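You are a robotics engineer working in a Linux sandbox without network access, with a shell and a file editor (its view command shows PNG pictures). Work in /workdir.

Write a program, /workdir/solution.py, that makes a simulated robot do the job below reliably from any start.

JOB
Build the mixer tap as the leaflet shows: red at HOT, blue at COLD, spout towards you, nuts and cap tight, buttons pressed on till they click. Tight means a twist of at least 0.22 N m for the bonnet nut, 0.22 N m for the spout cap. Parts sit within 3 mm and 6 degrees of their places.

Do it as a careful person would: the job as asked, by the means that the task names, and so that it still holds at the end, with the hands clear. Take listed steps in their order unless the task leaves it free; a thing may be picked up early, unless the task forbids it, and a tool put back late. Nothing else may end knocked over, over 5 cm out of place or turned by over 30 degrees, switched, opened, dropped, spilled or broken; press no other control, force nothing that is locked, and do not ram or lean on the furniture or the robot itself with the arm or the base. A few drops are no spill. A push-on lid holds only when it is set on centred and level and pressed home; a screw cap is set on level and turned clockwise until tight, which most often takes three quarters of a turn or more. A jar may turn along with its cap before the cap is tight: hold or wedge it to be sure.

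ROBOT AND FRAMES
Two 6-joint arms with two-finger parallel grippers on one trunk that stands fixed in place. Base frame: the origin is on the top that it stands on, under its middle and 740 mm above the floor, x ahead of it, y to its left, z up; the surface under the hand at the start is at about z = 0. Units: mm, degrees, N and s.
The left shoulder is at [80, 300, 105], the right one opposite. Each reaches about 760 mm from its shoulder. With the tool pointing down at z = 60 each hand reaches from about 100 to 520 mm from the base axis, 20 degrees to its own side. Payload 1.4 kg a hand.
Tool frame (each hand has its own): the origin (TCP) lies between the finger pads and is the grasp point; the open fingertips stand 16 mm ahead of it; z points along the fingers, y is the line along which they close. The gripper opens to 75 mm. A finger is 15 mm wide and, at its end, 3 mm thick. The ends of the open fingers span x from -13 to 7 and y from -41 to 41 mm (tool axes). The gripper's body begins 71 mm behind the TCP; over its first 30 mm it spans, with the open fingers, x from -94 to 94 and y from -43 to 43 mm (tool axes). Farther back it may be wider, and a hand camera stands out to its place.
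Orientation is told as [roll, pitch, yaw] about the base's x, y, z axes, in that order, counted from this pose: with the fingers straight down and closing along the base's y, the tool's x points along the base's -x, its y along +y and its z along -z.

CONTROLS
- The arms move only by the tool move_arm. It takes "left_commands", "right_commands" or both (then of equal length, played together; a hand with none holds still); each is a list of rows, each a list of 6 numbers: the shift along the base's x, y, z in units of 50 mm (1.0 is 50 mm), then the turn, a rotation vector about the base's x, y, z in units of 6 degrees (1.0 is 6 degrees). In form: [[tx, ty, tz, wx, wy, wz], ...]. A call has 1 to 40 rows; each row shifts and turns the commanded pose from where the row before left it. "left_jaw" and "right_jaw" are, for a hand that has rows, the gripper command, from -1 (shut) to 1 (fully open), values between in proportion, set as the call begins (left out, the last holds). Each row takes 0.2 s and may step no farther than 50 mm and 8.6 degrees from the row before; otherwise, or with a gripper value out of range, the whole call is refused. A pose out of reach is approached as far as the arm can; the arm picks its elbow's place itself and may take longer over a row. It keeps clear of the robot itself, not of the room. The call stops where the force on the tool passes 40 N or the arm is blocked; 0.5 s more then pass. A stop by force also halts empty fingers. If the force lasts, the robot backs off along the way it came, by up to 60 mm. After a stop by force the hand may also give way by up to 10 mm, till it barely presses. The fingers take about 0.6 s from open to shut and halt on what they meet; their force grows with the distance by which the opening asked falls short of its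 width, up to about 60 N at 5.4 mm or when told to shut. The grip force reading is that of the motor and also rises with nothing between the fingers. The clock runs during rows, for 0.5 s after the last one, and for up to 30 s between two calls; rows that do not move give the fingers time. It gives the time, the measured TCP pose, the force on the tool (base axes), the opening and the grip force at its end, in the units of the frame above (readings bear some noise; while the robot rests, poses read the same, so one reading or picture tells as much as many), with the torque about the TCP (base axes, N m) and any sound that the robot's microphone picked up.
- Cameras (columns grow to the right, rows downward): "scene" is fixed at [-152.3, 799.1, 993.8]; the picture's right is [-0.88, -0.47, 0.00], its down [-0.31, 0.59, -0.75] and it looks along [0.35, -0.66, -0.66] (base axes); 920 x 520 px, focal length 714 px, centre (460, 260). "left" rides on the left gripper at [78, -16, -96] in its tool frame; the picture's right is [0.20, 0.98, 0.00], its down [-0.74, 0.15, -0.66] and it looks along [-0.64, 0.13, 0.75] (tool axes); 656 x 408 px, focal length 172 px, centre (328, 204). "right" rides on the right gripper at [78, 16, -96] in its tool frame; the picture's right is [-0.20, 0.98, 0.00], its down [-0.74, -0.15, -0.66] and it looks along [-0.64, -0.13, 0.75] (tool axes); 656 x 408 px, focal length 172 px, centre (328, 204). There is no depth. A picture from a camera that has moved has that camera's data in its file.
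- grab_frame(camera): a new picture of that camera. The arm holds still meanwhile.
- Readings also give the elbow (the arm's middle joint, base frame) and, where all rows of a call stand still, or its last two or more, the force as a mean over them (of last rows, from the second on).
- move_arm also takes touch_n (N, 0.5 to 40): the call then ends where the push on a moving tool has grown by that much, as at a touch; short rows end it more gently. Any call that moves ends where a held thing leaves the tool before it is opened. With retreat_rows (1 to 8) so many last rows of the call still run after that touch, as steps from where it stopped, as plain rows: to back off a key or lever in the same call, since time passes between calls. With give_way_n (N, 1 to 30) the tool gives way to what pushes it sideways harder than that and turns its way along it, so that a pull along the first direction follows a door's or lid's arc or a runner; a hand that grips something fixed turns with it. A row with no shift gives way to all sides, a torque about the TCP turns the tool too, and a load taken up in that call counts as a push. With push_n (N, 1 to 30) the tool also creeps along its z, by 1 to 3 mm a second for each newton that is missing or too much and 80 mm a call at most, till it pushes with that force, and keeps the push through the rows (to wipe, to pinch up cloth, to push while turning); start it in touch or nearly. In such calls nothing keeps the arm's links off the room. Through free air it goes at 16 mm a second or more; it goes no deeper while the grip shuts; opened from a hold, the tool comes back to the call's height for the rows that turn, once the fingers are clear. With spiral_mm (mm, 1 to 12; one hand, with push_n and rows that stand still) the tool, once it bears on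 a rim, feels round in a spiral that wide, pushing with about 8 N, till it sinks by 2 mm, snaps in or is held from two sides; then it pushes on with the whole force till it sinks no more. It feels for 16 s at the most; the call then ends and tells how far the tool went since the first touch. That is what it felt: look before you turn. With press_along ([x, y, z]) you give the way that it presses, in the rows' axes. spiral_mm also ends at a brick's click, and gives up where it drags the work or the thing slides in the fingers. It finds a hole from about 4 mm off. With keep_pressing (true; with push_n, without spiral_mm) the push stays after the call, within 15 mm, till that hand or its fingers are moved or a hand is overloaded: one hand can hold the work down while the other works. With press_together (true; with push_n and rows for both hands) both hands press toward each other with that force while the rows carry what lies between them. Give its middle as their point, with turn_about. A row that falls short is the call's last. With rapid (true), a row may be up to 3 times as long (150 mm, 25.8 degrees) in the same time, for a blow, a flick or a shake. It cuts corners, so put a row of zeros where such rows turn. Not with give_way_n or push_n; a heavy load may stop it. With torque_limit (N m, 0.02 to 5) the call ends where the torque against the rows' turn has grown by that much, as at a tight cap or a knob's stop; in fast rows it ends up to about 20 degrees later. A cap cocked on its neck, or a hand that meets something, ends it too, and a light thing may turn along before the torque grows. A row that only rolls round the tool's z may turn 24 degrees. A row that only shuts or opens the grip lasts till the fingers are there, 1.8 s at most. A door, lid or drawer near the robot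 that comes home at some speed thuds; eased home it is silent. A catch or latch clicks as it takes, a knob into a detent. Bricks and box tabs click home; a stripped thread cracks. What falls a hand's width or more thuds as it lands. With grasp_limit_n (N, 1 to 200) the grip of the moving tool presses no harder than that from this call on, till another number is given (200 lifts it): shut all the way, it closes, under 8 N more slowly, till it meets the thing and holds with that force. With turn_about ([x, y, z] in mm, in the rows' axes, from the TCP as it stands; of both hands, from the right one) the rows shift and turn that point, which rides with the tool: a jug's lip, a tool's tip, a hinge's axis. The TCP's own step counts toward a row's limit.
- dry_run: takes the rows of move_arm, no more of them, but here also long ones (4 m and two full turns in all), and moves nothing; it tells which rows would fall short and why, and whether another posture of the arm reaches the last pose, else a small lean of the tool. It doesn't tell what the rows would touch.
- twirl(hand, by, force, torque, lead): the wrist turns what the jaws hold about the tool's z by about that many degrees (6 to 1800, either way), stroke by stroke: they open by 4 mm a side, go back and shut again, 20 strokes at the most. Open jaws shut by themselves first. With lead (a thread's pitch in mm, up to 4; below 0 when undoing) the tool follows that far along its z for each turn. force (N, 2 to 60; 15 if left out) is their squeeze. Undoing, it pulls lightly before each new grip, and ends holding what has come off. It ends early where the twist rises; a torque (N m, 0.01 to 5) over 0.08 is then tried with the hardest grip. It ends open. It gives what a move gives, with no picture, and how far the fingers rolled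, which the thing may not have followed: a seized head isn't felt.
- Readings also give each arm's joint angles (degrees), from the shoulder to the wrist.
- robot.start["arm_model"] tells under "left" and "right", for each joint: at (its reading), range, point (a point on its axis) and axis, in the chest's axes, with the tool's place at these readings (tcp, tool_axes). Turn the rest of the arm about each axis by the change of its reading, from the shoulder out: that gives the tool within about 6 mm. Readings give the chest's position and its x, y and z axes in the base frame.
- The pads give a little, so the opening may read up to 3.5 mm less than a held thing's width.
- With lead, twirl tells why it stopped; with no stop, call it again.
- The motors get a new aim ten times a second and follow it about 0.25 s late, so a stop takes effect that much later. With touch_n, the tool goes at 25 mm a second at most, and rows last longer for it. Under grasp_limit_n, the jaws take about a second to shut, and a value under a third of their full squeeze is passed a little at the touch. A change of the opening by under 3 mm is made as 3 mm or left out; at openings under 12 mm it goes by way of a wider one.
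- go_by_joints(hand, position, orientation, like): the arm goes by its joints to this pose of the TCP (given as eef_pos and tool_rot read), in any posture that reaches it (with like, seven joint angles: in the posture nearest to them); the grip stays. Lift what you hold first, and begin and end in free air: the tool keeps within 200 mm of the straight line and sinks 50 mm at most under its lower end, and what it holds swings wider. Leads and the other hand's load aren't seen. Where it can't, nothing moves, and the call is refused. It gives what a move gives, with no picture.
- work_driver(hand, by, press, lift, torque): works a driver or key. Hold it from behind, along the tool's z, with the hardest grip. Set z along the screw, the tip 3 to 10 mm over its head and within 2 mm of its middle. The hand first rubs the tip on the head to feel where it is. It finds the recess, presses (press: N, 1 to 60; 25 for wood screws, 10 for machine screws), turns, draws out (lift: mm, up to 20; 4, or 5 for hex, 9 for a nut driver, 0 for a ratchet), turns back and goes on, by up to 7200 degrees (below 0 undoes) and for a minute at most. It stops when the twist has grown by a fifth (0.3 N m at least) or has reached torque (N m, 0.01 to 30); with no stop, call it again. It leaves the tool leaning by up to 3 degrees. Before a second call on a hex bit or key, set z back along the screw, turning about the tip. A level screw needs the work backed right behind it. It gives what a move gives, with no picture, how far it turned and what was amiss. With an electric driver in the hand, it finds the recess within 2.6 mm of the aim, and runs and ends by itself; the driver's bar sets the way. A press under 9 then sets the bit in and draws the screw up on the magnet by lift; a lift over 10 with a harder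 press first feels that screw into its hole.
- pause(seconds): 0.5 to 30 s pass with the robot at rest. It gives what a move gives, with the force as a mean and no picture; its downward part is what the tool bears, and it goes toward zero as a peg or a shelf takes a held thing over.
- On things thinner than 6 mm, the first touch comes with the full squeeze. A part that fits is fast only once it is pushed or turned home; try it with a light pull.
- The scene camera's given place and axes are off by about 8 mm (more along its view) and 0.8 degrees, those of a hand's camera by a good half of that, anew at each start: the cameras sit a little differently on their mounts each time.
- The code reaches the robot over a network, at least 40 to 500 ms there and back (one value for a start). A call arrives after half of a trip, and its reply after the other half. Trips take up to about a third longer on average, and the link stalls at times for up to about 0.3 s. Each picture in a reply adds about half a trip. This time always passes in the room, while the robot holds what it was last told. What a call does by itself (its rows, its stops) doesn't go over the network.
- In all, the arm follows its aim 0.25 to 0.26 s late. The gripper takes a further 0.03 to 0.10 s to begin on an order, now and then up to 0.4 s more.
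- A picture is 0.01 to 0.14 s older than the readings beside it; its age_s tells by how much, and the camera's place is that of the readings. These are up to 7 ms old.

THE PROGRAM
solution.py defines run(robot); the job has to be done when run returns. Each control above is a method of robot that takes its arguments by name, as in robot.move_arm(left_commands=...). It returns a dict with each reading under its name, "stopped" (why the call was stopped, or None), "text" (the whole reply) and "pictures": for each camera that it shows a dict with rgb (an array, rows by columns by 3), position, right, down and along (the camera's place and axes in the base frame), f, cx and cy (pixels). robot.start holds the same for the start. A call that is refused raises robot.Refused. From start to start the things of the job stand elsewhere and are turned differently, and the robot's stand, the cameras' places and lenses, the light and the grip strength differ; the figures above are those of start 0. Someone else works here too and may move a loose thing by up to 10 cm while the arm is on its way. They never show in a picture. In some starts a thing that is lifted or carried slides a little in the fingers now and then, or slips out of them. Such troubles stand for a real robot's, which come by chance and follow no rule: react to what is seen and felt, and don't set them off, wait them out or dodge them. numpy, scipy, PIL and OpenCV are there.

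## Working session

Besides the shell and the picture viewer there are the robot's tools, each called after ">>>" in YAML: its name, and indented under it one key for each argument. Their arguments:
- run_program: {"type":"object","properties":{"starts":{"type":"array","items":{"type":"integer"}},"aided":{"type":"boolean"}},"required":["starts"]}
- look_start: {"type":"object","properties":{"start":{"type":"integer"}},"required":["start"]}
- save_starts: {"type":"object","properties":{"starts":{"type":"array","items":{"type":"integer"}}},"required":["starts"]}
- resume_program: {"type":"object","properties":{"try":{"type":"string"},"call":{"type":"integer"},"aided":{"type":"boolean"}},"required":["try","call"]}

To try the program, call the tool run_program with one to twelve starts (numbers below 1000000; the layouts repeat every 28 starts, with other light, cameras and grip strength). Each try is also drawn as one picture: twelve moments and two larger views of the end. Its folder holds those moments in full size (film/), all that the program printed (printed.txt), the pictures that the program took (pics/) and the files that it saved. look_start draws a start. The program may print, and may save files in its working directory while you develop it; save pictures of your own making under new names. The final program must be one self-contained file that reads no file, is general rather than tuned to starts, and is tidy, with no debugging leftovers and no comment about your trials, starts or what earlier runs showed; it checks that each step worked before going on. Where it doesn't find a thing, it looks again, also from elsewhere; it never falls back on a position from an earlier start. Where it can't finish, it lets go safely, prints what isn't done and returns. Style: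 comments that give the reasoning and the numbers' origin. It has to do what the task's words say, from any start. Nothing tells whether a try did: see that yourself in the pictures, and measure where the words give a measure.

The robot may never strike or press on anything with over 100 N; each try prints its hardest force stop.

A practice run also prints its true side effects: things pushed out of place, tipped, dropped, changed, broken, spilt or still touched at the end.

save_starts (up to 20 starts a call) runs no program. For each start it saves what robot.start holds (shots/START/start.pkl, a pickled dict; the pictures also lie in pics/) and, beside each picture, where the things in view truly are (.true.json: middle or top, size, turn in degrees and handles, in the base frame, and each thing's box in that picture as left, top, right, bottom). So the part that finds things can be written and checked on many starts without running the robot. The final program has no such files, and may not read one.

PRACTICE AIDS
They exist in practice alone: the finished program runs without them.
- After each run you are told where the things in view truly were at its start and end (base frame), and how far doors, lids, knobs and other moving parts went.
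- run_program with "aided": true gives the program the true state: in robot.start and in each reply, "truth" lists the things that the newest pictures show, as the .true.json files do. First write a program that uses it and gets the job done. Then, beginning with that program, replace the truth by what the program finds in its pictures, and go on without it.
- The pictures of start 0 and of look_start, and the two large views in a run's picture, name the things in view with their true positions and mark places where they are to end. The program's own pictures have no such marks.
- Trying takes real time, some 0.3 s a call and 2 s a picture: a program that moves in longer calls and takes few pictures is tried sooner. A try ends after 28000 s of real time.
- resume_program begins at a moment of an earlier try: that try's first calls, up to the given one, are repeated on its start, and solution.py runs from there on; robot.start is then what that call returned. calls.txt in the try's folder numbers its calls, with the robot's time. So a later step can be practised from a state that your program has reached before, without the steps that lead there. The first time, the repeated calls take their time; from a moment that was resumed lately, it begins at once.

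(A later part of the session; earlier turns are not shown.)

```bash
cd /workdir; cat src/60_job*
```

```text
# ---------------------------------------------------------------------------- the job

class Kind(NamedTuple):
    """How a kind of part is found, held and mounted; lengths in mm."""
    stands: float    # height of its foot as it is laid out
    width: float     # between the fingers
    tips: float      # height of the fingertips over its foot: low to hold it, high to let it in
    lean: int        # degrees that the hand may lean and still push it home without tilting it
    gates: tuple     # heights of its foot at which it meets a post or a stem
    lowest: float = 0        # and at which the fingers can take it no farther
    headings: tuple = ROUND  # to try in the search


STEM_TOP = 113
KINDS = {  # in the order of the search: large and plain things first
    "base plate": Kind(14, 55, -3, 25, (MIDDLE_TOP, SIDE_TOP), 34.5, LONG),
    "deck cover": Kind(0, 58, 4, 25, (MIDDLE_TOP, SIDE_TOP), 0, LONG),
    "spout": Kind(8, 41, 4, 30, (MIDDLE_TOP,), 0, POINTED),
    "bell cover": Kind(0, 51, 8, 25, (STEM_TOP, 80)),
    "tap knob": Kind(0, 43, 5, 20, (STEM_TOP,)),
    "spout cap": Kind(0, 40, 3, 20, (MIDDLE_TOP,), MIDDLE_TOP - 3),
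    "bonnet nut": Kind(0, 39, 2.5, 15, (STEM_TOP, STEM_TOP - 10, SIDE_TOP), SIDE_TOP - 3),
    "bearing ring": Kind(0, 41, 1.5, 20, (MIDDLE_TOP,)),
    "hot cartridge": Kind(6, 10, 34, 10, (SIDE_TOP,)),
    "cold cartridge": Kind(6, 10, 34, 10, (SIDE_TOP,)),
    "diverter": Kind(6, 15, 16, 10, (MIDDLE_TOP,), 95),
    "hot button": Kind(0, 20, 2.5, 10, (STEM_TOP,)),
    "cold button": Kind(0, 20, 2.5, 10, (STEM_TOP,)),
    "valve seat": Kind(0, 19, 4.5, 10, (SIDE_TOP,), 70.7),
}
# How much higher than usual the fingers hold these to screw them on. A stroke of twirl ends up
# to 3 mm higher or lower; under a nut there is room, under the cap lies a ring that drags the spout.
SCREWED = {"bonnet nut": -4, "spout cap": 2}

# The leaflet's steps: the part, its post and the height of its foot when it is home.
HOT, MIDDLE, COLD = PITCH, 0.0, -PITCH
LEAFLET = [("base plate", MIDDLE, BOARD), ("deck cover", MIDDLE, 35.2),
           ("valve seat", HOT, 38), ("valve seat", COLD, 38),
           ("hot cartridge", HOT, 47.5), ("cold cartridge", COLD, 47.5),
           ("bonnet nut", HOT, 65.8), ("bonnet nut", COLD, 65.8),
           ("bell cover", HOT, 51), ("bell cover", COLD, 51),
           ("tap knob", HOT, 84.3), ("tap knob", COLD, 84.3),
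           ("hot button", HOT, 108.5), ("cold button", COLD, 108.5),
           ("diverter", MIDDLE, 80), ("bearing ring", MIDDLE, 51), ("spout", MIDDLE, 59.3),
           ("bearing ring", MIDDLE, 91.7), ("spout cap", MIDDLE, 99)]

# Places (x, y, z), yaws and leans from which the hands' cameras cover the table, well above
# the tallest post; the last of each is where that hand waits while the other one works.
ROUNDS = {
    "right": [((330, -200, 155), 0, 5), ((330, -90, 155), 45, 8), ((400, -20, 150), 25, 25),
              ((220, -60, 150), 20, 0), ((190, -220, 150), 10, 0), ((210, -370, 150), -20, 0),
              ((340, -370, 150), -15, 5), ((450, -340, 150), -10, 20), ((430, -190, 155), 10, 20),
              ((230, -300, 160), 0, 3)],
    "left": [((470, 170, 140), -10, 20), ((330, 200, 140), 0, 5), ((300, 60, 140), -50, 10),
             ((200, 190, 140), -10, 0), ((210, 410, 165), 30, 3)],
}


class Plan(NamedTuple):
    """Angles in degrees, counted from the part's own axes."""
    cost: float
    lean: float
    take: float  # the hand's yaw as it takes the part
    put: float   # and as it sets it down


class Grasp:
    """The hand round a part with the pose p, R: the pads' last 5 mm lie on its axis."""

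    def __init__(self, arm, part, p, R, yaw, lean, obstacles, spare=10):
        kind = KINDS[part.name]
        self.yaw, self.opening, self.R = yaw, min(75, kind.width + spare), R @ attitude(yaw, lean)
        height = kind.tips + 5 * np.cos(lean * RAD) + 7 * abs(np.sin(lean * RAD))  # a tip is 14 mm wide
        self.p = p + height * R[:, 2] - 11 * self.R[:, 2]
        self.up = unit(UP - self.R[2, 1] * self.R[:, 1])  # the steepest way out, along the pads
        # The fingertips stay 1 mm above what is under them, as long as 3.5 mm of the part are held.
        cloud = hand_cloud(arm.side, self.opening)
        self.lift = max(0, obstacles.lifts(cloud @ self.R.T + self.p)[0] + 1.6)
        self.p = self.p + min(self.lift, 5) * self.up
        points = cloud @ self.R.T + self.p
        self.room = obstacles.clearance(points)
        self.fits = (self.room >= 0 and self.lift < min(4.7, part.shape.top - kind.tips - 3.2)
                     and (points[:, 2] + 0.06 * cloud[:, 2]).min() > 0)  # 3 degrees off the table
        self.hover = part.shape.summit(p, R) + 8 - (self.p + 16 * self.R[:, 2])[2]

    def pose(self, up=0.0):
        return self.p + up * self.up, self.R


class Job:
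    def __init__(self, robot):
        self.scene = Scene()
        self.right, self.left = (Arm(robot, self.scene, name) for name in ("right", "left"))
        self.body = self.scene.add("body", SHAPES["body"], swell=0)
        self.body.loose = False
        self.parts = [self.scene.add(name, SHAPES[name]) for name, _, _ in LEAFLET]
        self.spout = next(part for part in self.parts if part.name == "spout")
        self.ground = None

    # ------------------------------------------------------------------------ looking round

    def standing(self, but=None):
        return [thing for thing in self.scene.known() if thing.hand is None and thing is not but]

    def obstacles(self, but=None, apart_from=None):
        return Obstacles(relief(self.standing(but), self.ground, apart_from))

    def around(self, part):
        """What the hand has to keep clear of as it takes a part; the spout's own tube counts."""
        return self.obstacles(None, part.p) if part is self.spout else self.obstacles(part)

    def survey(self):
        scene, views = self.scene, []
        for arm in (self.right, self.left):
            arm.go(arm.line(np.r_[arm.p[:2] - (15, 0), 150], attitude(0, 8), 30), rest=0)
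            for place, yaw, lean in ROUNDS[arm.name]:
                arm.go(arm.line(np.array(place, float), attitude(yaw, lean), 35), rest=3)
                views.append(arm.look())
                if self.body.p is None:
                    self.find_body(views[-1])
            if self.body.p is None:
                raise Trouble("the tap's body is not to be seen")
        scene.pin(self.body)
        for _ in range(2):  # each part that is found places the cameras better for the rest
            self.review(views)
            search = Search(scene, views)
            for name in KINDS:
                for part in self.parts:
                    if part.name == name and part.p is None:
                        self.find(part, search, (KINDS[name].stands,), 0.33)
            scene.props = [Thing("prop", PROPS[part.name], part.p, part.R)
                           for part in self.standing() if part.name in PROPS]
        self.ground, self.right.wall = furniture(search, self.standing() + scene.props)

    def review(self, views):
        """Fits the scene to earlier pictures once more."""
        for view in views:
            self.scene.absorb(view)
        for arm in (self.right, self.left):
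            arm.note(arm.reply)

    def find_body(self, view):
        """The red and the blue label tell roughly where the body is; its edges do the rest."""
        headings = [turn(angle * UP) for angle in range(-45, 46, 3)]
        found = Search(self.scene, [view]).by_colour(self.body.shape, 0, headings, 1.0)
        if found and found[0][0] > 0.6:
            self.scene.put(self.body, *found[0][1:], (25, 25, 0, 0, 0, 6))
            self.scene.absorb(view)

    def find(self, part, search, heights, least):
        """Looks for a part that stands upright at one of these heights, its edges met that well."""
        attitudes = [turn(angle * UP) for angle in KINDS[part.name].headings]
        taken = relief(self.standing(part))
        found = [guess for z in heights for guess in search.candidates(part.shape, z, attitudes, taken < z + 3)]
        found = [guess for guess in found if guess[0] > 0.45 and guess[1] > least]
        if found:
            self.scene.put(part, *max(found, key=lambda guess: guess[0] * guess[1] ** 2)[2:], (2, 2, 0.2, 0, 0, 1))
        return part.p is not None

    def find_fallen(self, part, search, within):
        """Looks for a part in any pose, within so many mm of where it was lost."""
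        score, p, R = search.fallen(part.shape, KINDS[part.name].headings, part.last_place, within,
                                    relief(self.standing(), self.ground))
        if score > 0.45:
            if slant(R) < 10 and p[2] < 4:
                self.scene.put(part, p * (1, 1, 0), upright(R), (2, 2, 0.2, 0, 0, 1))
            else:
                self.scene.put(part, p, R, (1.5, 1.5, 1.5, 4, 4, 4))
        return part.p is not None

    def seek(self, part):
        """Looks for a part from several sides round where it was lost, then all over the table."""
        near, part.sought, views = part.last_place, True, []
        arm = self.right if near[1] < 60 else self.left
        base = arm.chain.points[0] * (1, 1, 0)
        out = (near - base) * (1, 1, 0)
        above = base + np.clip(np.linalg.norm(out) - 20, 170, 400) * unit(out) + 150 * UP
        close = [(arm, above, arm.bearing(near) + yaw, 5) for yaw in (70, 0, -70)]
        far = [(hand, np.array(place, float), yaw, lean) for hand in (self.right, self.left)
               for place, yaw, lean in ROUNDS[hand.name]]
        for stops, within in ((close, 130), (far, 700)):
            views += filter(None, (self.view_from(*stop) for stop in stops))
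            search, heights = Search(self.scene, views), {0, KINDS[part.name].stands}
            if len(views) > 1 and (self.find(part, search, heights, 0.55) or self.find_fallen(part, search, within)
                                   or self.find(part, search, heights, 0.33)):
                return self.review(views)

    def view_from(self, arm, place, yaw, lean):
        """A picture from a place, the hand leaning farther outwards if it must; or None."""
        outwards = turn(arm.bearing(place) * UP)[:, 1]
        for more in (0, 8, 16, 24):
            R = turn(-more * outwards) @ attitude(yaw, lean)
            if arm.reaches(place, R, 1) and self.obstacles().clearance(hand_cloud(arm.side, 75) @ R.T + place) >= 5:
                try:
                    self.travel(arm, place, R, 75)
                    return arm.look()
                except Trouble as trouble:
                    print(f"Leaving out a viewpoint: {trouble}.")
        return None

    def watch(self, arm):
        """Takes a picture, and gives up the place of any loose part near by that it doesn't show."""
        view = arm.look()
        gone = [thing for thing, marks in view.sight.items()
                if thing.loose and thing.hand is None and thing.support < 0.27
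                and len(marks) > 20 and np.linalg.norm(thing.p - view.eye) < 300]
        for thing in gone:
            thing.lose()
        if gone:
            raise Trouble(f"the {gone[0].name} is not where it was")
        return view

    def confirm(self, arm, part):
        view = self.watch(arm)
        if part is self.spout and not part.loose and part in view.sight:
            self.scene.swing(part, view)
        if (part.support or 0) < 0.35:
            part.lose()
            raise Trouble(f"the {part.name} is not where it should be")

    # ------------------------------------------------------------------------ planning

    @staticmethod
    def holds(arm, part, p, R, yaws, lean, obstacles, rise=None):
        """Cost and yaw of the best way for the hand to fit round a part at p, R, coming from above."""
        options = []
        for yaw in yaws:
            tool = R @ attitude(yaw, lean)
            aside = abs(wrapped(heading(tool) - arm.bearing(p)))
            if aside > 112 or tool[2, 2] > -0.45:
                continue
            grasp = Grasp(arm, part, p, R, yaw, lean, obstacles)
            failures = sum(np.linalg.norm((p - place)[:2]) < 15 and abs(wrapped(heading(tool) - failed)) < 20
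                           for place, failed in part.tried)
            if grasp.fits:
                cost = 60 / (grasp.room + 1.5) + aside / 20 + 20 * abs(tool[2, 1]) + 2 * grasp.lift + 5 * failures
                options.append((cost, grasp))
        for cost, grasp in sorted(options, key=lambda option: option[0]):
            if all(arm.reaches(*grasp.pose(up), 3, grasp.opening) for up in (rise or grasp.hover, 0)):
                return cost, grasp.yaw
        return None

    def plan(self, arm, part, p, R, rise, most):
        """The cheapest way for a hand that leans at most so far to take a part and set it down
        at the pose p, R, coming from so many mm above."""
        here, there, best = self.around(part), self.obstacles(part, p), None
        choices = {ROUND: [(YAWS, YAWS)],
                   LONG: [([by], [by + end]) for by in (90, -90) for end in (0, 180)],
                   POINTED: [([by], [by]) for by in range(-40, 41, 10)]}[KINDS[part.name].headings]
        for lean in sorted(range(-most, most + 1, 5), key=abs):
            if best and best.cost < abs(lean) / 2 + 7:
                break
            for takes, puts in choices:
                take = self.holds(arm, part, part.p, part.R, takes, lean, here)
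                put = take and self.holds(arm, part, p, R, puts, lean, there, rise)
                if put and (best is None or take[0] + put[0] + abs(lean) / 2 < best.cost):
                    best = Plan(take[0] + put[0] + abs(lean) / 2, lean, take[1], put[1])
        return best

    def relay_spot(self, part, R):
        """A clear spot on the table between the two arms for a part with the axes R."""
        free = (relief(self.standing(part), self.ground) == 0).astype(np.uint8)
        room = cv2.distanceTransform(free, cv2.DIST_L2, 5) * CELL
        cloud = part.shape.cloud @ R.T
        tightest = np.full_like(room, 35)
        for x, y in cv2.convexHull((cloud[:, :2] / CELL).astype(np.int32))[:, 0].tolist() + [(0, 0)]:
            tightest = np.minimum(tightest, np.roll(room, (-x, -y), (0, 1)))
        merit = tightest - 100 * (tightest < 5) - 0.2 * np.linalg.norm(GRID - (240, 0), axis=2)
        return np.r_[GRID[np.unravel_index(merit.argmax(), merit.shape)], -cloud[:, 2].min()]

    # ------------------------------------------------------------------------ taking

    def travel(self, arm, p, R, opening=None):
        self.park(self.left if arm is self.right else self.right)
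        arm.go(arm.route(p, R, self.obstacles(), opening), opening=opening)

    def park(self, arm):
        place, yaw, lean = ROUNDS[arm.name][-1]
        if np.linalg.norm(arm.p - place) > 25:
            arm.go(arm.route(np.array(place, float), attitude(yaw, lean), self.obstacles()))

    def approach(self, arm, part, lean, yaw):
        """Brings the open fingers down round a part, steering by the pictures."""
        around = self.around(part)

        def grasp():
            return Grasp(arm, part, part.p, part.R, yaw, lean, around, spare)

        for spare in (22, 16, 10):
            if grasp().fits and grasp().room >= 5:
                break
        part.tried.append((part.p, heading(grasp().R)))
        top = grasp().hover
        self.travel(arm, *grasp().pose(top), grasp().opening)
        self.confirm(arm, part)
        arm.settle(*grasp().pose(top), within=spare / 4 - 1, tries=2)
        arm.go(arm.line(*grasp().pose(2.5), 10))
        self.confirm(arm, part)
        arm.settle(*grasp().pose(), within=0.8)

    def take(self, arm, part, lean, yaw):
        kind = KINDS[part.name]
        self.approach(arm, part, lean, yaw)
        opening = arm.opening
        arm.send([], rest=5, opening=0, grasp_limit_n=200 if part is self.spout else 40)
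        if abs(arm.opening + 1.5 - kind.width) > 4:  # the pads give by about 1.5 mm
            arm.send([], rest=4, opening=opening)
            raise Trouble(f"the fingers did not close on the {part.name}")
        # The pads centre the part and square it to themselves.
        p, R = (part.p - arm.p) @ arm.R, arm.R.T @ part.R
        R = aligning(R[:, 2], R[:, 2] * (1, 0, 1)) @ R
        if kind.headings == LONG:
            R = aligning(R[:, 0], np.array([0, np.sign(R[1, 0]), 0])) @ R
        arm.load, arm.gripped, arm.taken_from = part, arm.opening, (part.p, part.R, yaw, lean)
        self.scene.hand_over(part, p * (1, 0, 1), R, arm)
        arm.rise(15, rest=1)
        arm.look()
        part.firm = max(part.support or 0, 0.5)

    @staticmethod
    def over(arm, yaw, lean, p, R):
        """The tool's pose that brings the part it holds to the pose p, R."""
        part, tool = arm.load, R @ attitude(yaw, lean)
        tool = aligning(tool @ part.R[:, 2], R[:, 2]) @ tool
        if KINDS[part.name].headings != ROUND:
            off = wrapped(heading(R) - heading(tool @ part.R))
            tool = turn(wrapped(2 * off) / 2 * UP) @ tool
        return p - tool @ part.p, tool

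    def let_go(self, arm, p, R, spread):
        """Opens the fingers and takes them off the part, which comes to rest at p with the slant of R."""
        part, arm.load = arm.load, None
        held = part.pose()[1]
        self.scene.put(part, p, aligning(held[:, 2], R[:, 2]) @ held, spread)
        arm.send([], rest=4, opening=min(75, KINDS[part.name].width + 10))
        self.withdraw(arm, part)

    @staticmethod
    def withdraw(arm, part):
        arm.rise(max(8, part.shape.summit(part.p, part.R) + 10 - (arm.p + 16 * arm.R[:, 2])[2]))

    def set_down(self, arm, p, R, yaw, lean):
        part = arm.load
        self.travel(arm, *self.over(arm, yaw, lean, p + 12 * UP, R))
        arm.look()
        arm.settle(*self.over(arm, yaw, lean, p + 6 * UP, R), within=1.5, tries=2)
        arm.touch(*self.over(arm, yaw, lean, p - 2 * UP, R), 6)
        spread = (2, 2, 0.2, 0, 0, 1) if slant(R) < 5 else (3, 3, 1, 4, 4, 4)
        self.let_go(arm, np.r_[part.pose()[0][:2], p[2]], R, spread)
        self.confirm(arm, part)

    def relay(self, part):
        """Moves a part to where the right hand can take it well, and stands it up on the way.

        The hand rights a toppled part by leaning one way as it takes it and the other way as it
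        sets it down. That needs the part's top to point at the arm, so it may be laid so first."""
        kind, goals = KINDS[part.name], [(upright(part.R), 40)]
        if slant(part.R) > 30 and kind.headings == ROUND:
            goals = [(upright(part.R), 60), (aligning(UP, np.array([-0.6, -1, 0])), 90)]
        for R, most in goals:
            spot = self.relay_spot(part, R)
            plans = [(self.plan(arm, part, spot, R, 15, most), arm) for arm in (self.left, self.right)]
            plans = [(plan, arm) for plan, arm in plans if plan]
            if plans:
                plan, arm = min(plans, key=lambda pair: pair[0])
                self.take(arm, part, plan.lean, plan.take)
                return self.set_down(arm, spot, R, plan.put, plan.lean)
        raise Trouble(f"neither hand can take the {part.name}")

    # ------------------------------------------------------------------------ mounting

    def insert(self, axis, depth, yaw, lean):
        """Threads the part in the right hand on to its post and takes it down to a height."""
        arm, part = self.right, self.right.load
        kind, clicks = KINDS[part.name], arm.clicks

        def pose(z):
            return self.over(arm, yaw, lean, axis + z * UP, self.body.R)

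        def foot():
            return part.pose()[0] - axis

        def align(z):
            for _ in range(3):
                if np.linalg.norm(foot()[:2]) < 0.5 and foot()[2] < z + 4:
                    break
                arm.settle(*pose(z), within=0.4, tries=2)
                arm.look()

        def arrived(gate, end):
            arm.look()
            return arm.clicks > clicks or foot()[2] < end + min(4, (gate - end) / 2)

        part.tried.append((axis, heading(pose(0)[1])))
        self.travel(arm, *pose(kind.gates[0] + 9))
        arm.look()
        for gate, end in zip(kind.gates, [gate + 4 for gate in kind.gates[1:]] + [depth]):
            # Where something bears the part at the end, aim past it: the arm gives by 3 N a mm.
            beyond = 4 * (end == depth and (depth != kind.lowest or part.name in SCREWED))
            for _ in range(4):
                align(gate + 3)
                arm.touch(*pose(end - beyond), 10)
                if arrived(gate, end):
                    break
                if part.name != "valve seat" or foot()[2] > gate - 1:
                    arm.push(10, 3, spiral_mm=3)
                    if arrived(gate, end):
                        break
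                arm.go(arm.line(*pose(gate + 4), 6))
                arm.look()
            else:
                arm.go(arm.line(*pose(kind.gates[0] + 9), 6))
                raise Trouble(f"the {part.name} does not go down its post")

    def place(self, part, axis, home):
        """Takes a part and leaves it on its post."""
        kind, arm = KINDS[part.name], self.right
        depth = max(home, kind.lowest)
        goal = axis + depth * UP, self.body.R, kind.gates[0] + 9 - depth, kind.lean
        plan = self.plan(arm, part, *goal)
        if not self.spout.loose and self.covered(part) < 90 and (plan is None or plan.cost > 30):
            side = np.sign((part.p - axis) @ self.body.R[:, 1])
            self.swivel(heading(self.body.R) + 45 * side)
            plan = self.plan(arm, part, *goal)
        for _ in range(2):
            if plan is None:
                self.relay(part)
                plan = self.plan(arm, part, *goal)
        if plan is None:
            raise Trouble(f"the hand finds no way to mount the {part.name}")
        self.take(arm, part, plan.lean, plan.take)
        self.insert(axis, depth, plan.put, plan.lean)
        rests = part.pose()[0][2] if part.name in SCREWED else home
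        part.loose = False
        self.let_go(arm, axis + rests * UP, self.body.R, (0.5, 0.5, 1.5, 0.7, 0.7, 1.5 * (kind.headings != ROUND)))
        if part.name != "valve seat":  # that drops out of sight; the cartridge's height will tell
            self.confirm(arm, part)

    def tighten(self, part, axis, home):
        """Turns until the twist passes 0.35 N m twice running: 0.22 and a margin for the friction.

        The hand drifts with each stroke, so it is centred anew before the next."""
        arm, around, tight = self.right, self.around(part), 0
        part.R = np.eye(3)
        hold = self.holds(arm, part, part.p, part.R, range(30, 91, 15), 0, around)
        yaw = hold[1] if hold else 60
        self.approach(arm, part, 0, yaw)
        for _ in range(18):  # the threads take some ten strokes
            grasp = Grasp(arm, part, axis + part.p[2] * UP, np.eye(3), yaw, 0, around, 20)
            arm.settle(*grasp.pose(SCREWED[part.name]), within=0.8)
            reply = arm.call("twirl", hand=arm.name, by=110, force=25, torque=0.35, lead=2)
            arm.lose_step()
            if arm.opening < grasp.opening - 8:
                arm.send([], rest=4, opening=grasp.opening)
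            tight = (tight + 1) * ("torque asked" in reply["text"])
            self.scene.put(part, axis + max(home, part.p[2] - 0.5 * (not tight)) * UP, np.eye(3),
                           (0.5, 0.5, 1, 0.5, 0.5, 0))
            arm.look()
            if tight == 2:
                return self.withdraw(arm, part)
        raise Trouble(f"the {part.name} does not get tight")

    def press(self, part, clicks):
        """Presses a button home with the shut fingertips, harder if it hasn't clicked."""
        arm = self.right
        R = attitude(heading(arm.R), 5)

        def pose(z):
            return part.p + z * UP - 16 * R[:, 2], R

        self.travel(arm, *pose(22))
        arm.send([], rest=5, opening=0, grasp_limit_n=15)
        for force in (20, 30):
            arm.look()
            arm.settle(*pose(15))
            arm.touch(*pose(7), 4)
            arm.push(force, 8)
            arm.go(arm.line(*pose(24), 5))
            if arm.clicks > clicks:
                break
        else:
            print(f"The {part.name} was pressed with {force} N, but no click was heard.")
        arm.send([], rest=4, opening=50)
        self.confirm(arm, part)

    def over_tube(self, angle, up):
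        """The tool's pose over the mounted spout at a heading; at up = 0 the tips are 5 mm under the tube's middle."""
        return self.spout.p + turn(angle * UP) @ (-110, 0, 58 + up), attitude(angle)

    def spout_heading(self):
        self.travel(self.right, *self.over_tube(heading(self.spout.R), 27), 40)
        self.confirm(self.right, self.spout)
        return heading(self.spout.R)

    def swivel(self, goal):
        """Turns the mounted spout to a heading, its tube loosely between the fingers."""
        arm, spout, begin = self.right, self.spout, self.spout_heading()
        arm.settle(*self.over_tube(begin, 27), within=2)
        arm.go(arm.line(*self.over_tube(begin, 0), 8))
        arm.send([], rest=5, opening=19.5)
        arm.go([self.over_tube(angle, 0) for angle in np.linspace(begin, goal, int(abs(goal - begin) / 3) + 3)[1:]])
        arm.settle(*self.over_tube(goal, 0))
        spout.R = turn((goal - begin) * UP) @ spout.R
        arm.send([], rest=4, opening=40)
        arm.rise(27)
        self.confirm(arm, spout)

    def straighten(self):
        """Makes the spout point to the front, to a third of the 6 degrees allowed; tells if it had to be turned."""
        for turns in range(4):
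            if abs(wrapped(self.spout_heading() - heading(self.body.R))) < 2:
                return turns > 0
            self.swivel(heading(self.body.R))
        raise Trouble("the spout does not stay to the front")

    def mount(self, part, post, home):
        axis, clicks = self.body.p + self.body.R @ (0, post, 0), self.right.clicks
        if part.loose and np.linalg.norm(part.p - axis - home * UP) < 2.5 and slant(part.R) < 6:
            part.loose = False  # it was lost from sight, but has found its place
        if part.loose:
            self.place(part, axis, home)
        if "button" in part.name:
            self.press(part, clicks)
        if part.name == "spout cap":
            self.straighten()
        if part.name in SCREWED:
            self.tighten(part, axis, home)
        # The cap may drag the spout round, and the spout the cap.
        if part.name == "spout cap" and self.straighten():
            raise Trouble("the spout had turned with the cap, which has to be tried again")
        if abs(part.p[2] - home) > 2.5:
            print(f"The {part.name} sits {part.p[2] - home:.1f} mm too high.")

    def recover(self):
        """Empties both hands after a trouble. A part goes back where it was, unless that is a
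        tight holder or where it had fallen."""
        for arm in (self.right, self.left):
            if arm.load:
                part, (p, R, yaw, lean) = arm.load, arm.taken_from
                kind = KINDS[part.name]
                if slant(R) > 2 or p[2] > (1 if kind.headings == ROUND else kind.stands + 1):
                    R = upright(part.pose()[1])
                    p = self.relay_spot(part, R)
                    hold = self.holds(arm, part, p, R, YAWS if kind.headings == ROUND else [yaw], lean,
                                      self.obstacles(), 15)
                    yaw = hold[1] if hold else yaw
                self.set_down(arm, p, R, yaw, lean)

    def do(self, part, post, home):
        for _ in range(10):
            try:
                self.recover()
                for other in [part] + self.parts:
                    if other.p is None and (other is part or not other.sought):
                        self.seek(other)
                    if part.p is None:
                        break
                else:
                    return self.mount(part, post, home)
            except Trouble as trouble:
                print(f"Trouble: {trouble}.")
            if part.p is None and part.sought:
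                raise Trouble(f"the {part.name} is nowhere to be seen")
        raise Trouble(f"the {part.name} could not be mounted")

    def finish(self):
        self.park(self.right)

    def covered(self, part):
        """How near a part lies to the line of the mounted spout; less is more in its way."""
        hub = self.body.p
        return np.inf if part.p is None else distance(part.p[None], hub, hub + self.body.R @ (-160, 0, 0))

    def build(self):
        self.survey()
        for step, (name, post, home) in enumerate(LEAFLET):
            # Of two like parts, the one that the spout would cover goes first.
            self.do(min((part for part in self.parts if part.name == name and part.loose), key=self.covered), post, home)
        self.finish()


def run(robot):
    Job(robot).build()
```

```bash
cd /workdir; cat src/10_base* src/40_room* src/50_arm*
```

```text
"""Builds the mixer tap of the leaflet."""
from functools import cached_property, lru_cache
from itertools import product
from typing import NamedTuple

import cv2
import numpy as np
from scipy.spatial import ConvexHull
from scipy.spatial.transform import Rotation

UP = np.array([0.0, 0.0, 1.0])
RAD = np.pi / 180
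TOOL_DOWN = np.diag([-1.0, 1.0, -1.0])  # the tool's axes at roll = pitch = yaw = 0
JOINTS = [0, 1, 3, 4, 5, 6]             # the third of the seven listed joints never moves


class Trouble(Exception):
    """A step did not work; the message says what is amiss."""


def turn(degrees):
    """The matrix of a rotation vector given in degrees."""
    angle = np.linalg.norm(degrees)
    if angle < 1e-9:
        return np.eye(3)
    x, y, z = np.asarray(degrees) / angle
    k = np.array([[0, -z, y], [z, 0, -x], [-y, x, 0]])
    return np.eye(3) + np.sin(angle * RAD) * k + (1 - np.cos(angle * RAD)) * k @ k


def turn_of(matrix):
    return Rotation.from_matrix(matrix).as_rotvec(degrees=True)


def unit(vector):
    return vector / (np.linalg.norm(vector) + 1e-9)


def distance(points, a, b):
    """The least distance of some points from the straight line between a and b."""
    shares = np.clip((points - a) @ (b - a) / ((b - a) @ (b - a)), 0, 1)
    return np.linalg.norm(points - a - shares[:, None] * (b - a), axis=1).min()


def aligning(a, b):
    """The least rotation that takes the direction a to the direction b."""
    axis = np.cross(a, b)
    size = np.linalg.norm(axis)
    angle = np.arctan2(size, np.dot(a, b)) / RAD
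    return turn(axis / size * angle if size > 1e-9 else [angle, 0, 0])


def attitude(yaw, lean=0.0):
    """Tool axes: fingers down, leaning about their closing line (tips away from the camera)."""
    return turn(yaw * UP) @ turn([0, -lean, 0]) @ TOOL_DOWN


def heading(axes):
    """Yaw of a frame's y axis, which for the tool is its closing line."""
    return np.arctan2(-axes[0, 1], axes[1, 1]) / RAD


def slant(axes):
    """Degrees by which a frame's z axis is off the vertical."""
    return np.arccos(np.clip(axes[2, 2], -1, 1)) / RAD


def upright(axes):
    return aligning(axes[:, 2], UP) @ axes


def wrapped(degrees):
    return (degrees + 180) % 360 - 180


def twists(axes, points):
    """6 x n: the motions (shift at the origin, spin) of one degree about each axis."""
    spin = np.asarray(axes) * RAD
    return np.hstack([np.cross(points, spin), spin]).T


def free_twists(point, axes=np.eye(3)):
    """6 x 6: shifts of 1 mm along the axes, then turns of one degree about them."""
    return np.hstack([np.vstack([axes, np.zeros((3, 3))]), twists(axes.T, point)])


class Chain:
    """The arm as its motors believe it to be (robot.start["arm_model"])."""

    def __init__(self, model, chest):
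        self.home = np.array(model["at"])[JOINTS]
        self.limits = np.array(model["range"])[JOINTS]
        self.points = np.array(model["point"])[JOINTS] + chest
        axes = np.array(model["axis"])[JOINTS]
        self.axes = axes / np.linalg.norm(axes, axis=1)[:, None]
        self.tcp = np.array(model["tcp"]) + chest
        self.tool = Rotation.from_matrix(np.array(model["tool_axes"]).T).as_matrix()

    def forward(self, q):
        """TCP, tool axes, and each joint's axis and a point on it."""
        spin, shift = np.eye(3), np.zeros(3)
        axes, points = np.empty((6, 3)), np.empty((6, 3))
        for i in range(6):
            axes[i], points[i] = spin @ self.axes[i], spin @ self.points[i] + shift
            spin = spin @ turn(self.axes[i] * (q[i] - self.home[i]))
            shift = points[i] - spin @ self.points[i]
        return spin @ self.tcp + shift, spin @ self.tool, axes, points

    def inverse(self, p, R, q):
        """Joint angles for a pose by damped Newton steps from q, and whether they reach it."""
        for _ in range(30):
            at, tool, axes, points = self.forward(q)
            error = np.r_[p - at, 3 * turn_of(R @ tool.T)]  # a degree weighs as 3 mm
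            if np.linalg.norm(error) < 0.02:
                return q, True
            jacobian = np.vstack([np.cross(axes, at - points).T * RAD, 3 * axes.T])
            step = np.linalg.solve(jacobian.T @ jacobian + 0.003 * np.eye(6), jacobian.T @ error)
            q = q + step * min(1.0, 25 / np.abs(step).max())
        return q, False

    def margin(self, q):
        """Degrees to the nearest end stop."""
        return min((q - self.limits[:, 0]).min(), (self.limits[:, 1] - q).min())


# ---------------------------------------------------------------------------- obstacles

def outline(points):
    """The cells' polygon under some points, as OpenCV draws it with four fraction bits."""
    return cv2.convexHull(((points[:, :2] - CORNER) / CELL * 16)[:, ::-1].round().astype(np.int32))


def disc(radius):
    cells = np.arange(-int(radius / CELL), int(radius / CELL) + 1) * CELL
    return (np.hypot(*np.meshgrid(cells, cells)) <= radius + 0.5).astype(np.uint8)


def relief(things, ground=None, apart_from=None):
    """The height of the things' tops over each cell, but for solids near an upright axis."""
    heights = np.zeros(GRID.shape[:2], np.float32) if ground is None else ground.copy()
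    lumps = [solid.corners @ thing.R.T + thing.p for thing in things for solid in thing.shape.solids]
    drawn = np.zeros_like(heights)
    for corners in sorted(lumps, key=lambda corners: corners[:, 2].max()):
        if apart_from is None or np.linalg.norm(corners[:, :2] - apart_from[:2], axis=1).max() > 33:
            cv2.fillConvexPoly(drawn, outline(corners), float(corners[:, 2].max()), shift=4)
    return np.maximum(heights, drawn)


def under(heights, points):
    """The values of a map (or of several) under some points."""
    cells = np.clip(((points[..., :2] - CORNER) / CELL).round().astype(int), 0, (len(XS) - 1, len(YS) - 1))
    return heights[..., cells[..., 0], cells[..., 1]]


def gap(shape, p, R, heights):
    """How far a shape with the pose p, R floats above a relief."""
    points = shape.cloud @ R.T + p
    return (points[:, 2] - under(heights, points)).min()


def furniture(search, things):
    """Heights of all that is not a part, wherever no picture shows the table's wood, and the
    y of the wall on the right."""
    looks = list(search.looks("wood", at_height(GRID, 0)))
    seen = sum(weight > 0.03 for _, weight in looks)
    wood = np.max([share * (weight > 0.03) for share, weight in looks], 0) > 0.4
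    wood = cv2.morphologyEx(wood.astype(np.uint8), cv2.MORPH_CLOSE, disc(3)) > 0
    parts = cv2.dilate(relief(things), disc(14)) > 0
    other = cv2.morphologyEx((~wood & ~parts & (seen > 0)).astype(np.uint8), cv2.MORPH_OPEN, disc(5))
    heights = 40 * other.astype(np.float32)  # the pads and plates that lie about are lower
    # Walls stand 10 mm beyond the table's right and back edges.
    right = YS[np.argmax(wood[(XS > 130) & (XS < 480)].mean(0) > 0.4)]
    back = XS[::-1][np.argmax(wood[::-1, (YS > 130) & (YS < 330)].mean(1) > 0.4)]
    heights[(GRID[..., 0] > back) | (GRID[..., 1] < right)] = 0
    heights[(GRID[..., 0] > back + 10) | (GRID[..., 1] < right - 10)] = 900
    # The leaflet covers the table from its foot to the back, and leans back by 0.64 mm a mm.
    covered = ~wood[(XS > back - 90) & (XS < back - 30)]
    span = cv2.morphologyEx((covered.mean(0) > 0.8).astype(np.uint8), cv2.MORPH_OPEN, np.ones((80, 1)))
    span = (span.ravel() > 0) & (YS > right) & (YS < 250)
    if span.any():
        foot = XS[::-1][np.argmax(wood[::-1, span].mean(1) > 0.5)]
        slope = np.clip(8 + (XS - foot) / 0.64, 0, 270) * (XS > foot)
        heights[:, span] = np.maximum(heights[:, span] * (XS <= foot)[:, None], slope[:, None])
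    for y in (300, -300):  # the arms' own bases; Arm.reaches keeps clear of what is higher
        heights[np.linalg.norm(GRID - (60, y), axis=2) < 42] = 60
    return relief(search.scene.props, heights), right - 10


class Obstacles:
    """A height map, grown by several margins, that clouds of points are tried against."""
    MARGINS = (0, 2, 5, 9, 15)

    def __init__(self, heights):
        self.heights = heights
        grown = [cv2.dilate(heights, disc(margin)) for margin in self.MARGINS]
        self.grown = np.array([h + margin * 0.7 * (h > 0) for h, margin in zip(grown, self.MARGINS)])

    def lifts(self, points):
        """For each margin: how far the points would have to rise to keep it."""
        return (under(self.grown, points) - points[:, 2]).max(1)

    def clearance(self, points):
        """The widest margin that the points keep, or -1 if they touch something."""
        return max([-1] + [m for m, lift in zip(self.MARGINS, self.lifts(points)) if lift <= 0])


# ---------------------------------------------------------------------------- moving

@lru_cache(None)
def hand_cloud(side, opening):
    camera = Solid([(x, side * y, z) for x in (60, 98) for y in (2, 34) for z in (-125, -78)])
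    return np.vstack([hand_shape(side, opening).cloud, camera.surface(10)])


class Arm(Model):
    """Moves the tool to true poses: the model turns them into the readings to aim for."""
    # Degrees by which friction leaves each joint short of its aim.
    FRICTION = np.array([0.1, 0.1, 0.1, 0.4, 0.5, 0.45])
    # dry_run objects where the hand comes this near to the shoulder's axis or to the upper arm's.
    SHOULDER, UPPER_ARM = 49, 22

    def __init__(self, robot, scene, name):
        super().__init__(scene, robot.start, name)
        self.robot, self.scene = robot, scene
        self.order = self.read  # the pose last commanded; rows are steps from it
        self.in_step = False    # whether that is known exactly: a stop leaves it anywhere near
        self.load = self.gripped = self.taken_from = None
        self.clicks = 0
        self.reply = robot.start
        self.wall = -np.inf     # y of the wall on the right, once it has been seen

    def bearing(self, p):
        x, y, _ = p - self.chain.points[0]
        return np.arctan2(y, x) / RAD

    def joints_for(self, p, R, margin):
        """The joint readings at which the tool truly has this pose; None if out of reach."""
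        tilt, shift = self.stand()
        bearing = self.bearing(p)
        seed = np.array([bearing, 20, 75, 65, 90, wrapped(bearing - heading(R))])
        q, reached = self.chain.inverse(tilt.T @ (p - shift), tilt.T @ R, seed)
        q = q - self.bent(q - self.bent(q)[0])[0]
        return q if reached and self.chain.margin(q) > margin and q[2] > 15 else None

    def reaches(self, p, R, margin, opening=75):
        """Whether a pose is so many degrees within the joints' ranges, with the hand off the
        robot and the arm off the wall."""
        q = self.joints_for(p, R, margin)
        # The elbow is straight at 14 degrees; near that, the soft arm steers badly.
        if q is None or q[2] < 35 + 5 * margin:
            return False
        at, tool, axes, (base, shoulder, elbow, pitch, yaw, _) = self.chain.forward(q)
        points = hand_cloud(self.side, opening) @ tool.T + at
        # The joints' housings reach 55 mm from their axes; the yaw motor sticks out by 65 mm.
        rightmost = min(elbow[1] - 55, pitch[1] - 55, (yaw - 22 * self.side * axes[4])[1] - 42)
        return (rightmost + self.errors[self.SHIFT][1] > self.wall + 10 + 2 * margin
                and np.linalg.norm((p - base * (1, -1, 1))[:2]) > 190  # room for the other arm
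                and distance(points, shoulder * (1, 1, 0), shoulder) > self.SHOULDER + margin / 3
                and distance(points, shoulder, elbow) > self.UPPER_ARM)

    def call(self, control, **arguments):
        self.reply = getattr(self.robot, control)(**arguments)
        self.note(self.reply)
        self.listen(self.reply)
        return self.reply

    def listen(self, reply):
        sounds = [line for line in reply["text"].splitlines() if "heard" in line]
        self.clicks += any("snap" in line or "click" in line for line in sounds)

    def lose_step(self):
        self.order, self.in_step = self.read, False

    def send(self, poses, rest=2, opening=None, **options):
        """Commands a list of poses, one a row, then rests for some rows; tells what stopped it."""
        rows, (p, R) = [], self.order
        for next_p, next_R in poses:
            step = np.r_[(next_p - p) / 50, turn_of(next_R @ R.T) / 6]
            count = int(max(np.linalg.norm(step[:3]), np.linalg.norm(step[3:]) * 6 / 8.4) / 0.98) + 1
            rows += [(step / count).tolist()] * count
            p, R = next_p, next_R
        rows += [[0.0] * 6] * rest
        if opening is not None:
            options[self.name + "_jaw"] = float(np.clip(opening / 37.5 - 1, -1, 1))
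        for first in range(0, len(rows), 40):
            reply = self.call("move_arm", **{self.name + "_commands": rows[first:first + 40]}, **options)
            stopped = reply["stopped"] or ("out of reach" if "out of reach" in reply["text"] else None)
            if self.load and ("left the tool" in reply["text"] or self.opening < self.gripped / 2):
                part, self.load = self.load, None
                part.lose()
                self.lose_step()
                raise Trouble(f"the {part.name} slipped out of the fingers")
            if stopped:
                self.lose_step()
                return stopped
        self.order = p, R
        return None

    def follow(self, poses, rest=2, **options):
        """Goes through true poses, leading each joint by its friction."""
        last, orders = self.q, []
        for p, R in poses:
            q = self.joints_for(p, R, margin=-2)
            if q is None:
                raise Trouble(f"the {self.name} hand cannot reach {p.round()}")
            if np.abs(q - last).max() > 1e-6 or not orders:
                lead = self.FRICTION * np.tanh((q - last) / 0.15)
            ordered = np.clip(q + lead, *(self.chain.limits + (0.3, -0.3)).T)
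            orders.append(self.chain.forward(ordered)[:2])
            last = q
        return self.send(orders, rest, **options)

    def go(self, poses, **options):
        """Follows poses through free air; where the arm ends up then tells what was commanded."""
        stopped = self.follow(poses, **options)
        if stopped:
            raise Trouble(f"the {self.name} hand was stopped on its way ({stopped})")
        missed = self.q - self.joints_for(*poses[-1], margin=-9)
        ordered = self.chain.inverse(*self.order, self.q)[0]
        self.order = self.chain.forward(ordered + missed * (0.3 if self.in_step else 0.9))[:2]
        self.in_step = True

    def rise(self, height, rest=2):
        self.go(self.line(self.p + height * UP, self.R, min(10, height / 2.5)), rest=rest)

    def touch(self, p, R, force):
        """Goes slowly towards a pose until the push on the tool has grown by so many N."""
        step = min(5, np.linalg.norm(p - self.p) / 4 + 0.5)
        return self.follow(self.line(p, R, step), touch_n=force) is not None

    def push(self, force, rows, **options):
        """Presses straight down; the arm's own control then decides what is commanded."""
        self.send([], rest=rows, push_n=force, press_along=[0, 0, -1], **options)
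        self.lose_step()

    def settle(self, p, R, within=0.5, tries=3):
        """Corrects the pose until the fingertips are near enough to it."""
        for _ in range(tries):
            off = self.p - p + 12 * (self.R - R)[:, 2]
            if np.linalg.norm(off * (1, 1, 0.6)) < within:
                break
            self.go(self.line(p, R, 15))

    def line(self, p, R, step, start=None):
        """Poses on the straight way to a pose, step mm or a quarter as many degrees apart."""
        p0, R0 = start or (self.p, self.R)
        spin = turn_of(R @ R0.T)
        count = int(max(np.linalg.norm(p - p0), 4 * np.linalg.norm(spin)) / step) + 1
        return [(p0 + (p - p0) * k / count, turn(spin * k / count) @ R0) for k in range(1, count + 1)]

    def route(self, p, R, obstacles, opening=None):
        """Up, across above the obstacles, and down to a pose. If need be, the way bows out
        towards the middle of the table, and the hand does its turning there."""
        opening = min(75, 2 * np.ceil(max(self.opening, opening or 0) / 2))
        yaws = [self.bearing(at) + wrapped(heading(axes) - self.bearing(at))
                for at, axes in ((self.p, self.R), (p, R))]
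        first, last = turn(-yaws[0] * UP) @ self.R, turn(-yaws[1] * UP) @ R
        spin = turn_of(last @ first.T)
        length = max(np.linalg.norm((p - self.p)[:2]), 4 * abs(yaws[1] - yaws[0]), 4 * np.linalg.norm(spin))
        inwards = ((290, -150 * self.side, 0) - (p + self.p) / 2) * (1, 1, 0)
        # At least 45 mm up, over any part that was moved unnoticed; at 90, over the shoulder.
        for bow, (begin, end), floor in product((0, 40, 90), ((0, 1), (0, 0.6), (0.4, 1), (0.3, 0.7)), (45, 90)):
            shares = np.linspace(0, 1, int((length + 2 * bow) / (end - begin) / 14) + 2)[:, None]
            places = self.p + (p - self.p) * shares + bow * np.sin(np.pi * shares) * unit(inwards)
            levels = [turn((yaws[0] + (yaws[1] - yaws[0]) * s) * UP) @ turn(spin * s) @ first
                      for s in np.interp(shares[:, 0], (begin, end), (0, 1))]
            poses = self.crossing(places, levels, floor, obstacles, opening)
            if poses:
                # A pose that is given twice lets the lagging arm catch up at a corner.
                up = self.line(np.r_[self.p[:2], poses[0][0][2]], poses[0][1], 25)
                return up + up[-1:] + poses[2:-1:2] + poses[-1:] * 2 + self.line(p, R, 20, poses[-1])
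        raise Trouble(f"the {self.name} hand finds no way to {p.round()}")

    def crossing(self, places, levels, floor, obstacles, opening):
        """Lifts poses clear of the obstacles, or gives None. Where the wrist cannot point down
        at that height, the hand leans outwards."""
        cloud = hand_cloud(self.side, opening)
        if self.load:
            cloud = np.vstack([cloud, self.load.shape.cloud @ self.load.R.T + self.load.p])
        bearings = [turn(self.bearing(at) * UP) for at in places]
        apart = np.abs(np.subtract.outer(*[np.arange(len(places))] * 2))
        leans = np.zeros(len(places))
        for _ in range(14):
            axes = [turn(-lean * way[:, 1]) @ level for way, level, lean in zip(bearings, levels, leans)]
            needs, kept = [], []
            for at, tool in zip(places, axes):
                points = cloud @ tool.T + at
                lifts = [lift for lift in obstacles.lifts(points) if lift < 200]  # more is a wall
                needs.append(at[2] + max([floor - points[:, 2].min(), *lifts]))
                kept.append(len(lifts))
            if min(kept) < max(1, min(3, kept[0], kept[-1])) and min(kept[1:]) < 3:
                return None
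            needs = cv2.dilate(np.array(needs), np.ones((5, 1))).ravel()
            needs[0], needs[-1] = max(needs[0], places[0, 2]), max(needs[-1], places[-1, 2])
            tops = np.minimum(np.maximum.accumulate(needs), np.maximum.accumulate(needs[::-1])[::-1])
            poses = [(np.r_[at[:2], top], tool) for at, top, tool in zip(places, tops, axes)]
            short = np.array([self.joints_for(*pose, margin=0.5) is None for pose in poses])
            if not short.any():
                return poses if all(self.reaches(*pose, 0, opening) for pose in poses[2:-2]) else None
            leans = np.max(leans + 4 * short - 3 * apart, 1)
        return None

    def look(self):
        reply = self.robot.grab_frame(camera=self.name)
        self.listen(reply)
        view = View(self, reply["pictures"][self.name])
        nudge = 0.4 * (view.tcp - self.read[0])  # each reading has its own noise, so only in part
        self.bias, self.read = self.bias + nudge, (self.read[0] + nudge, self.read[1])
        self.scene.absorb(view)
        return view
```

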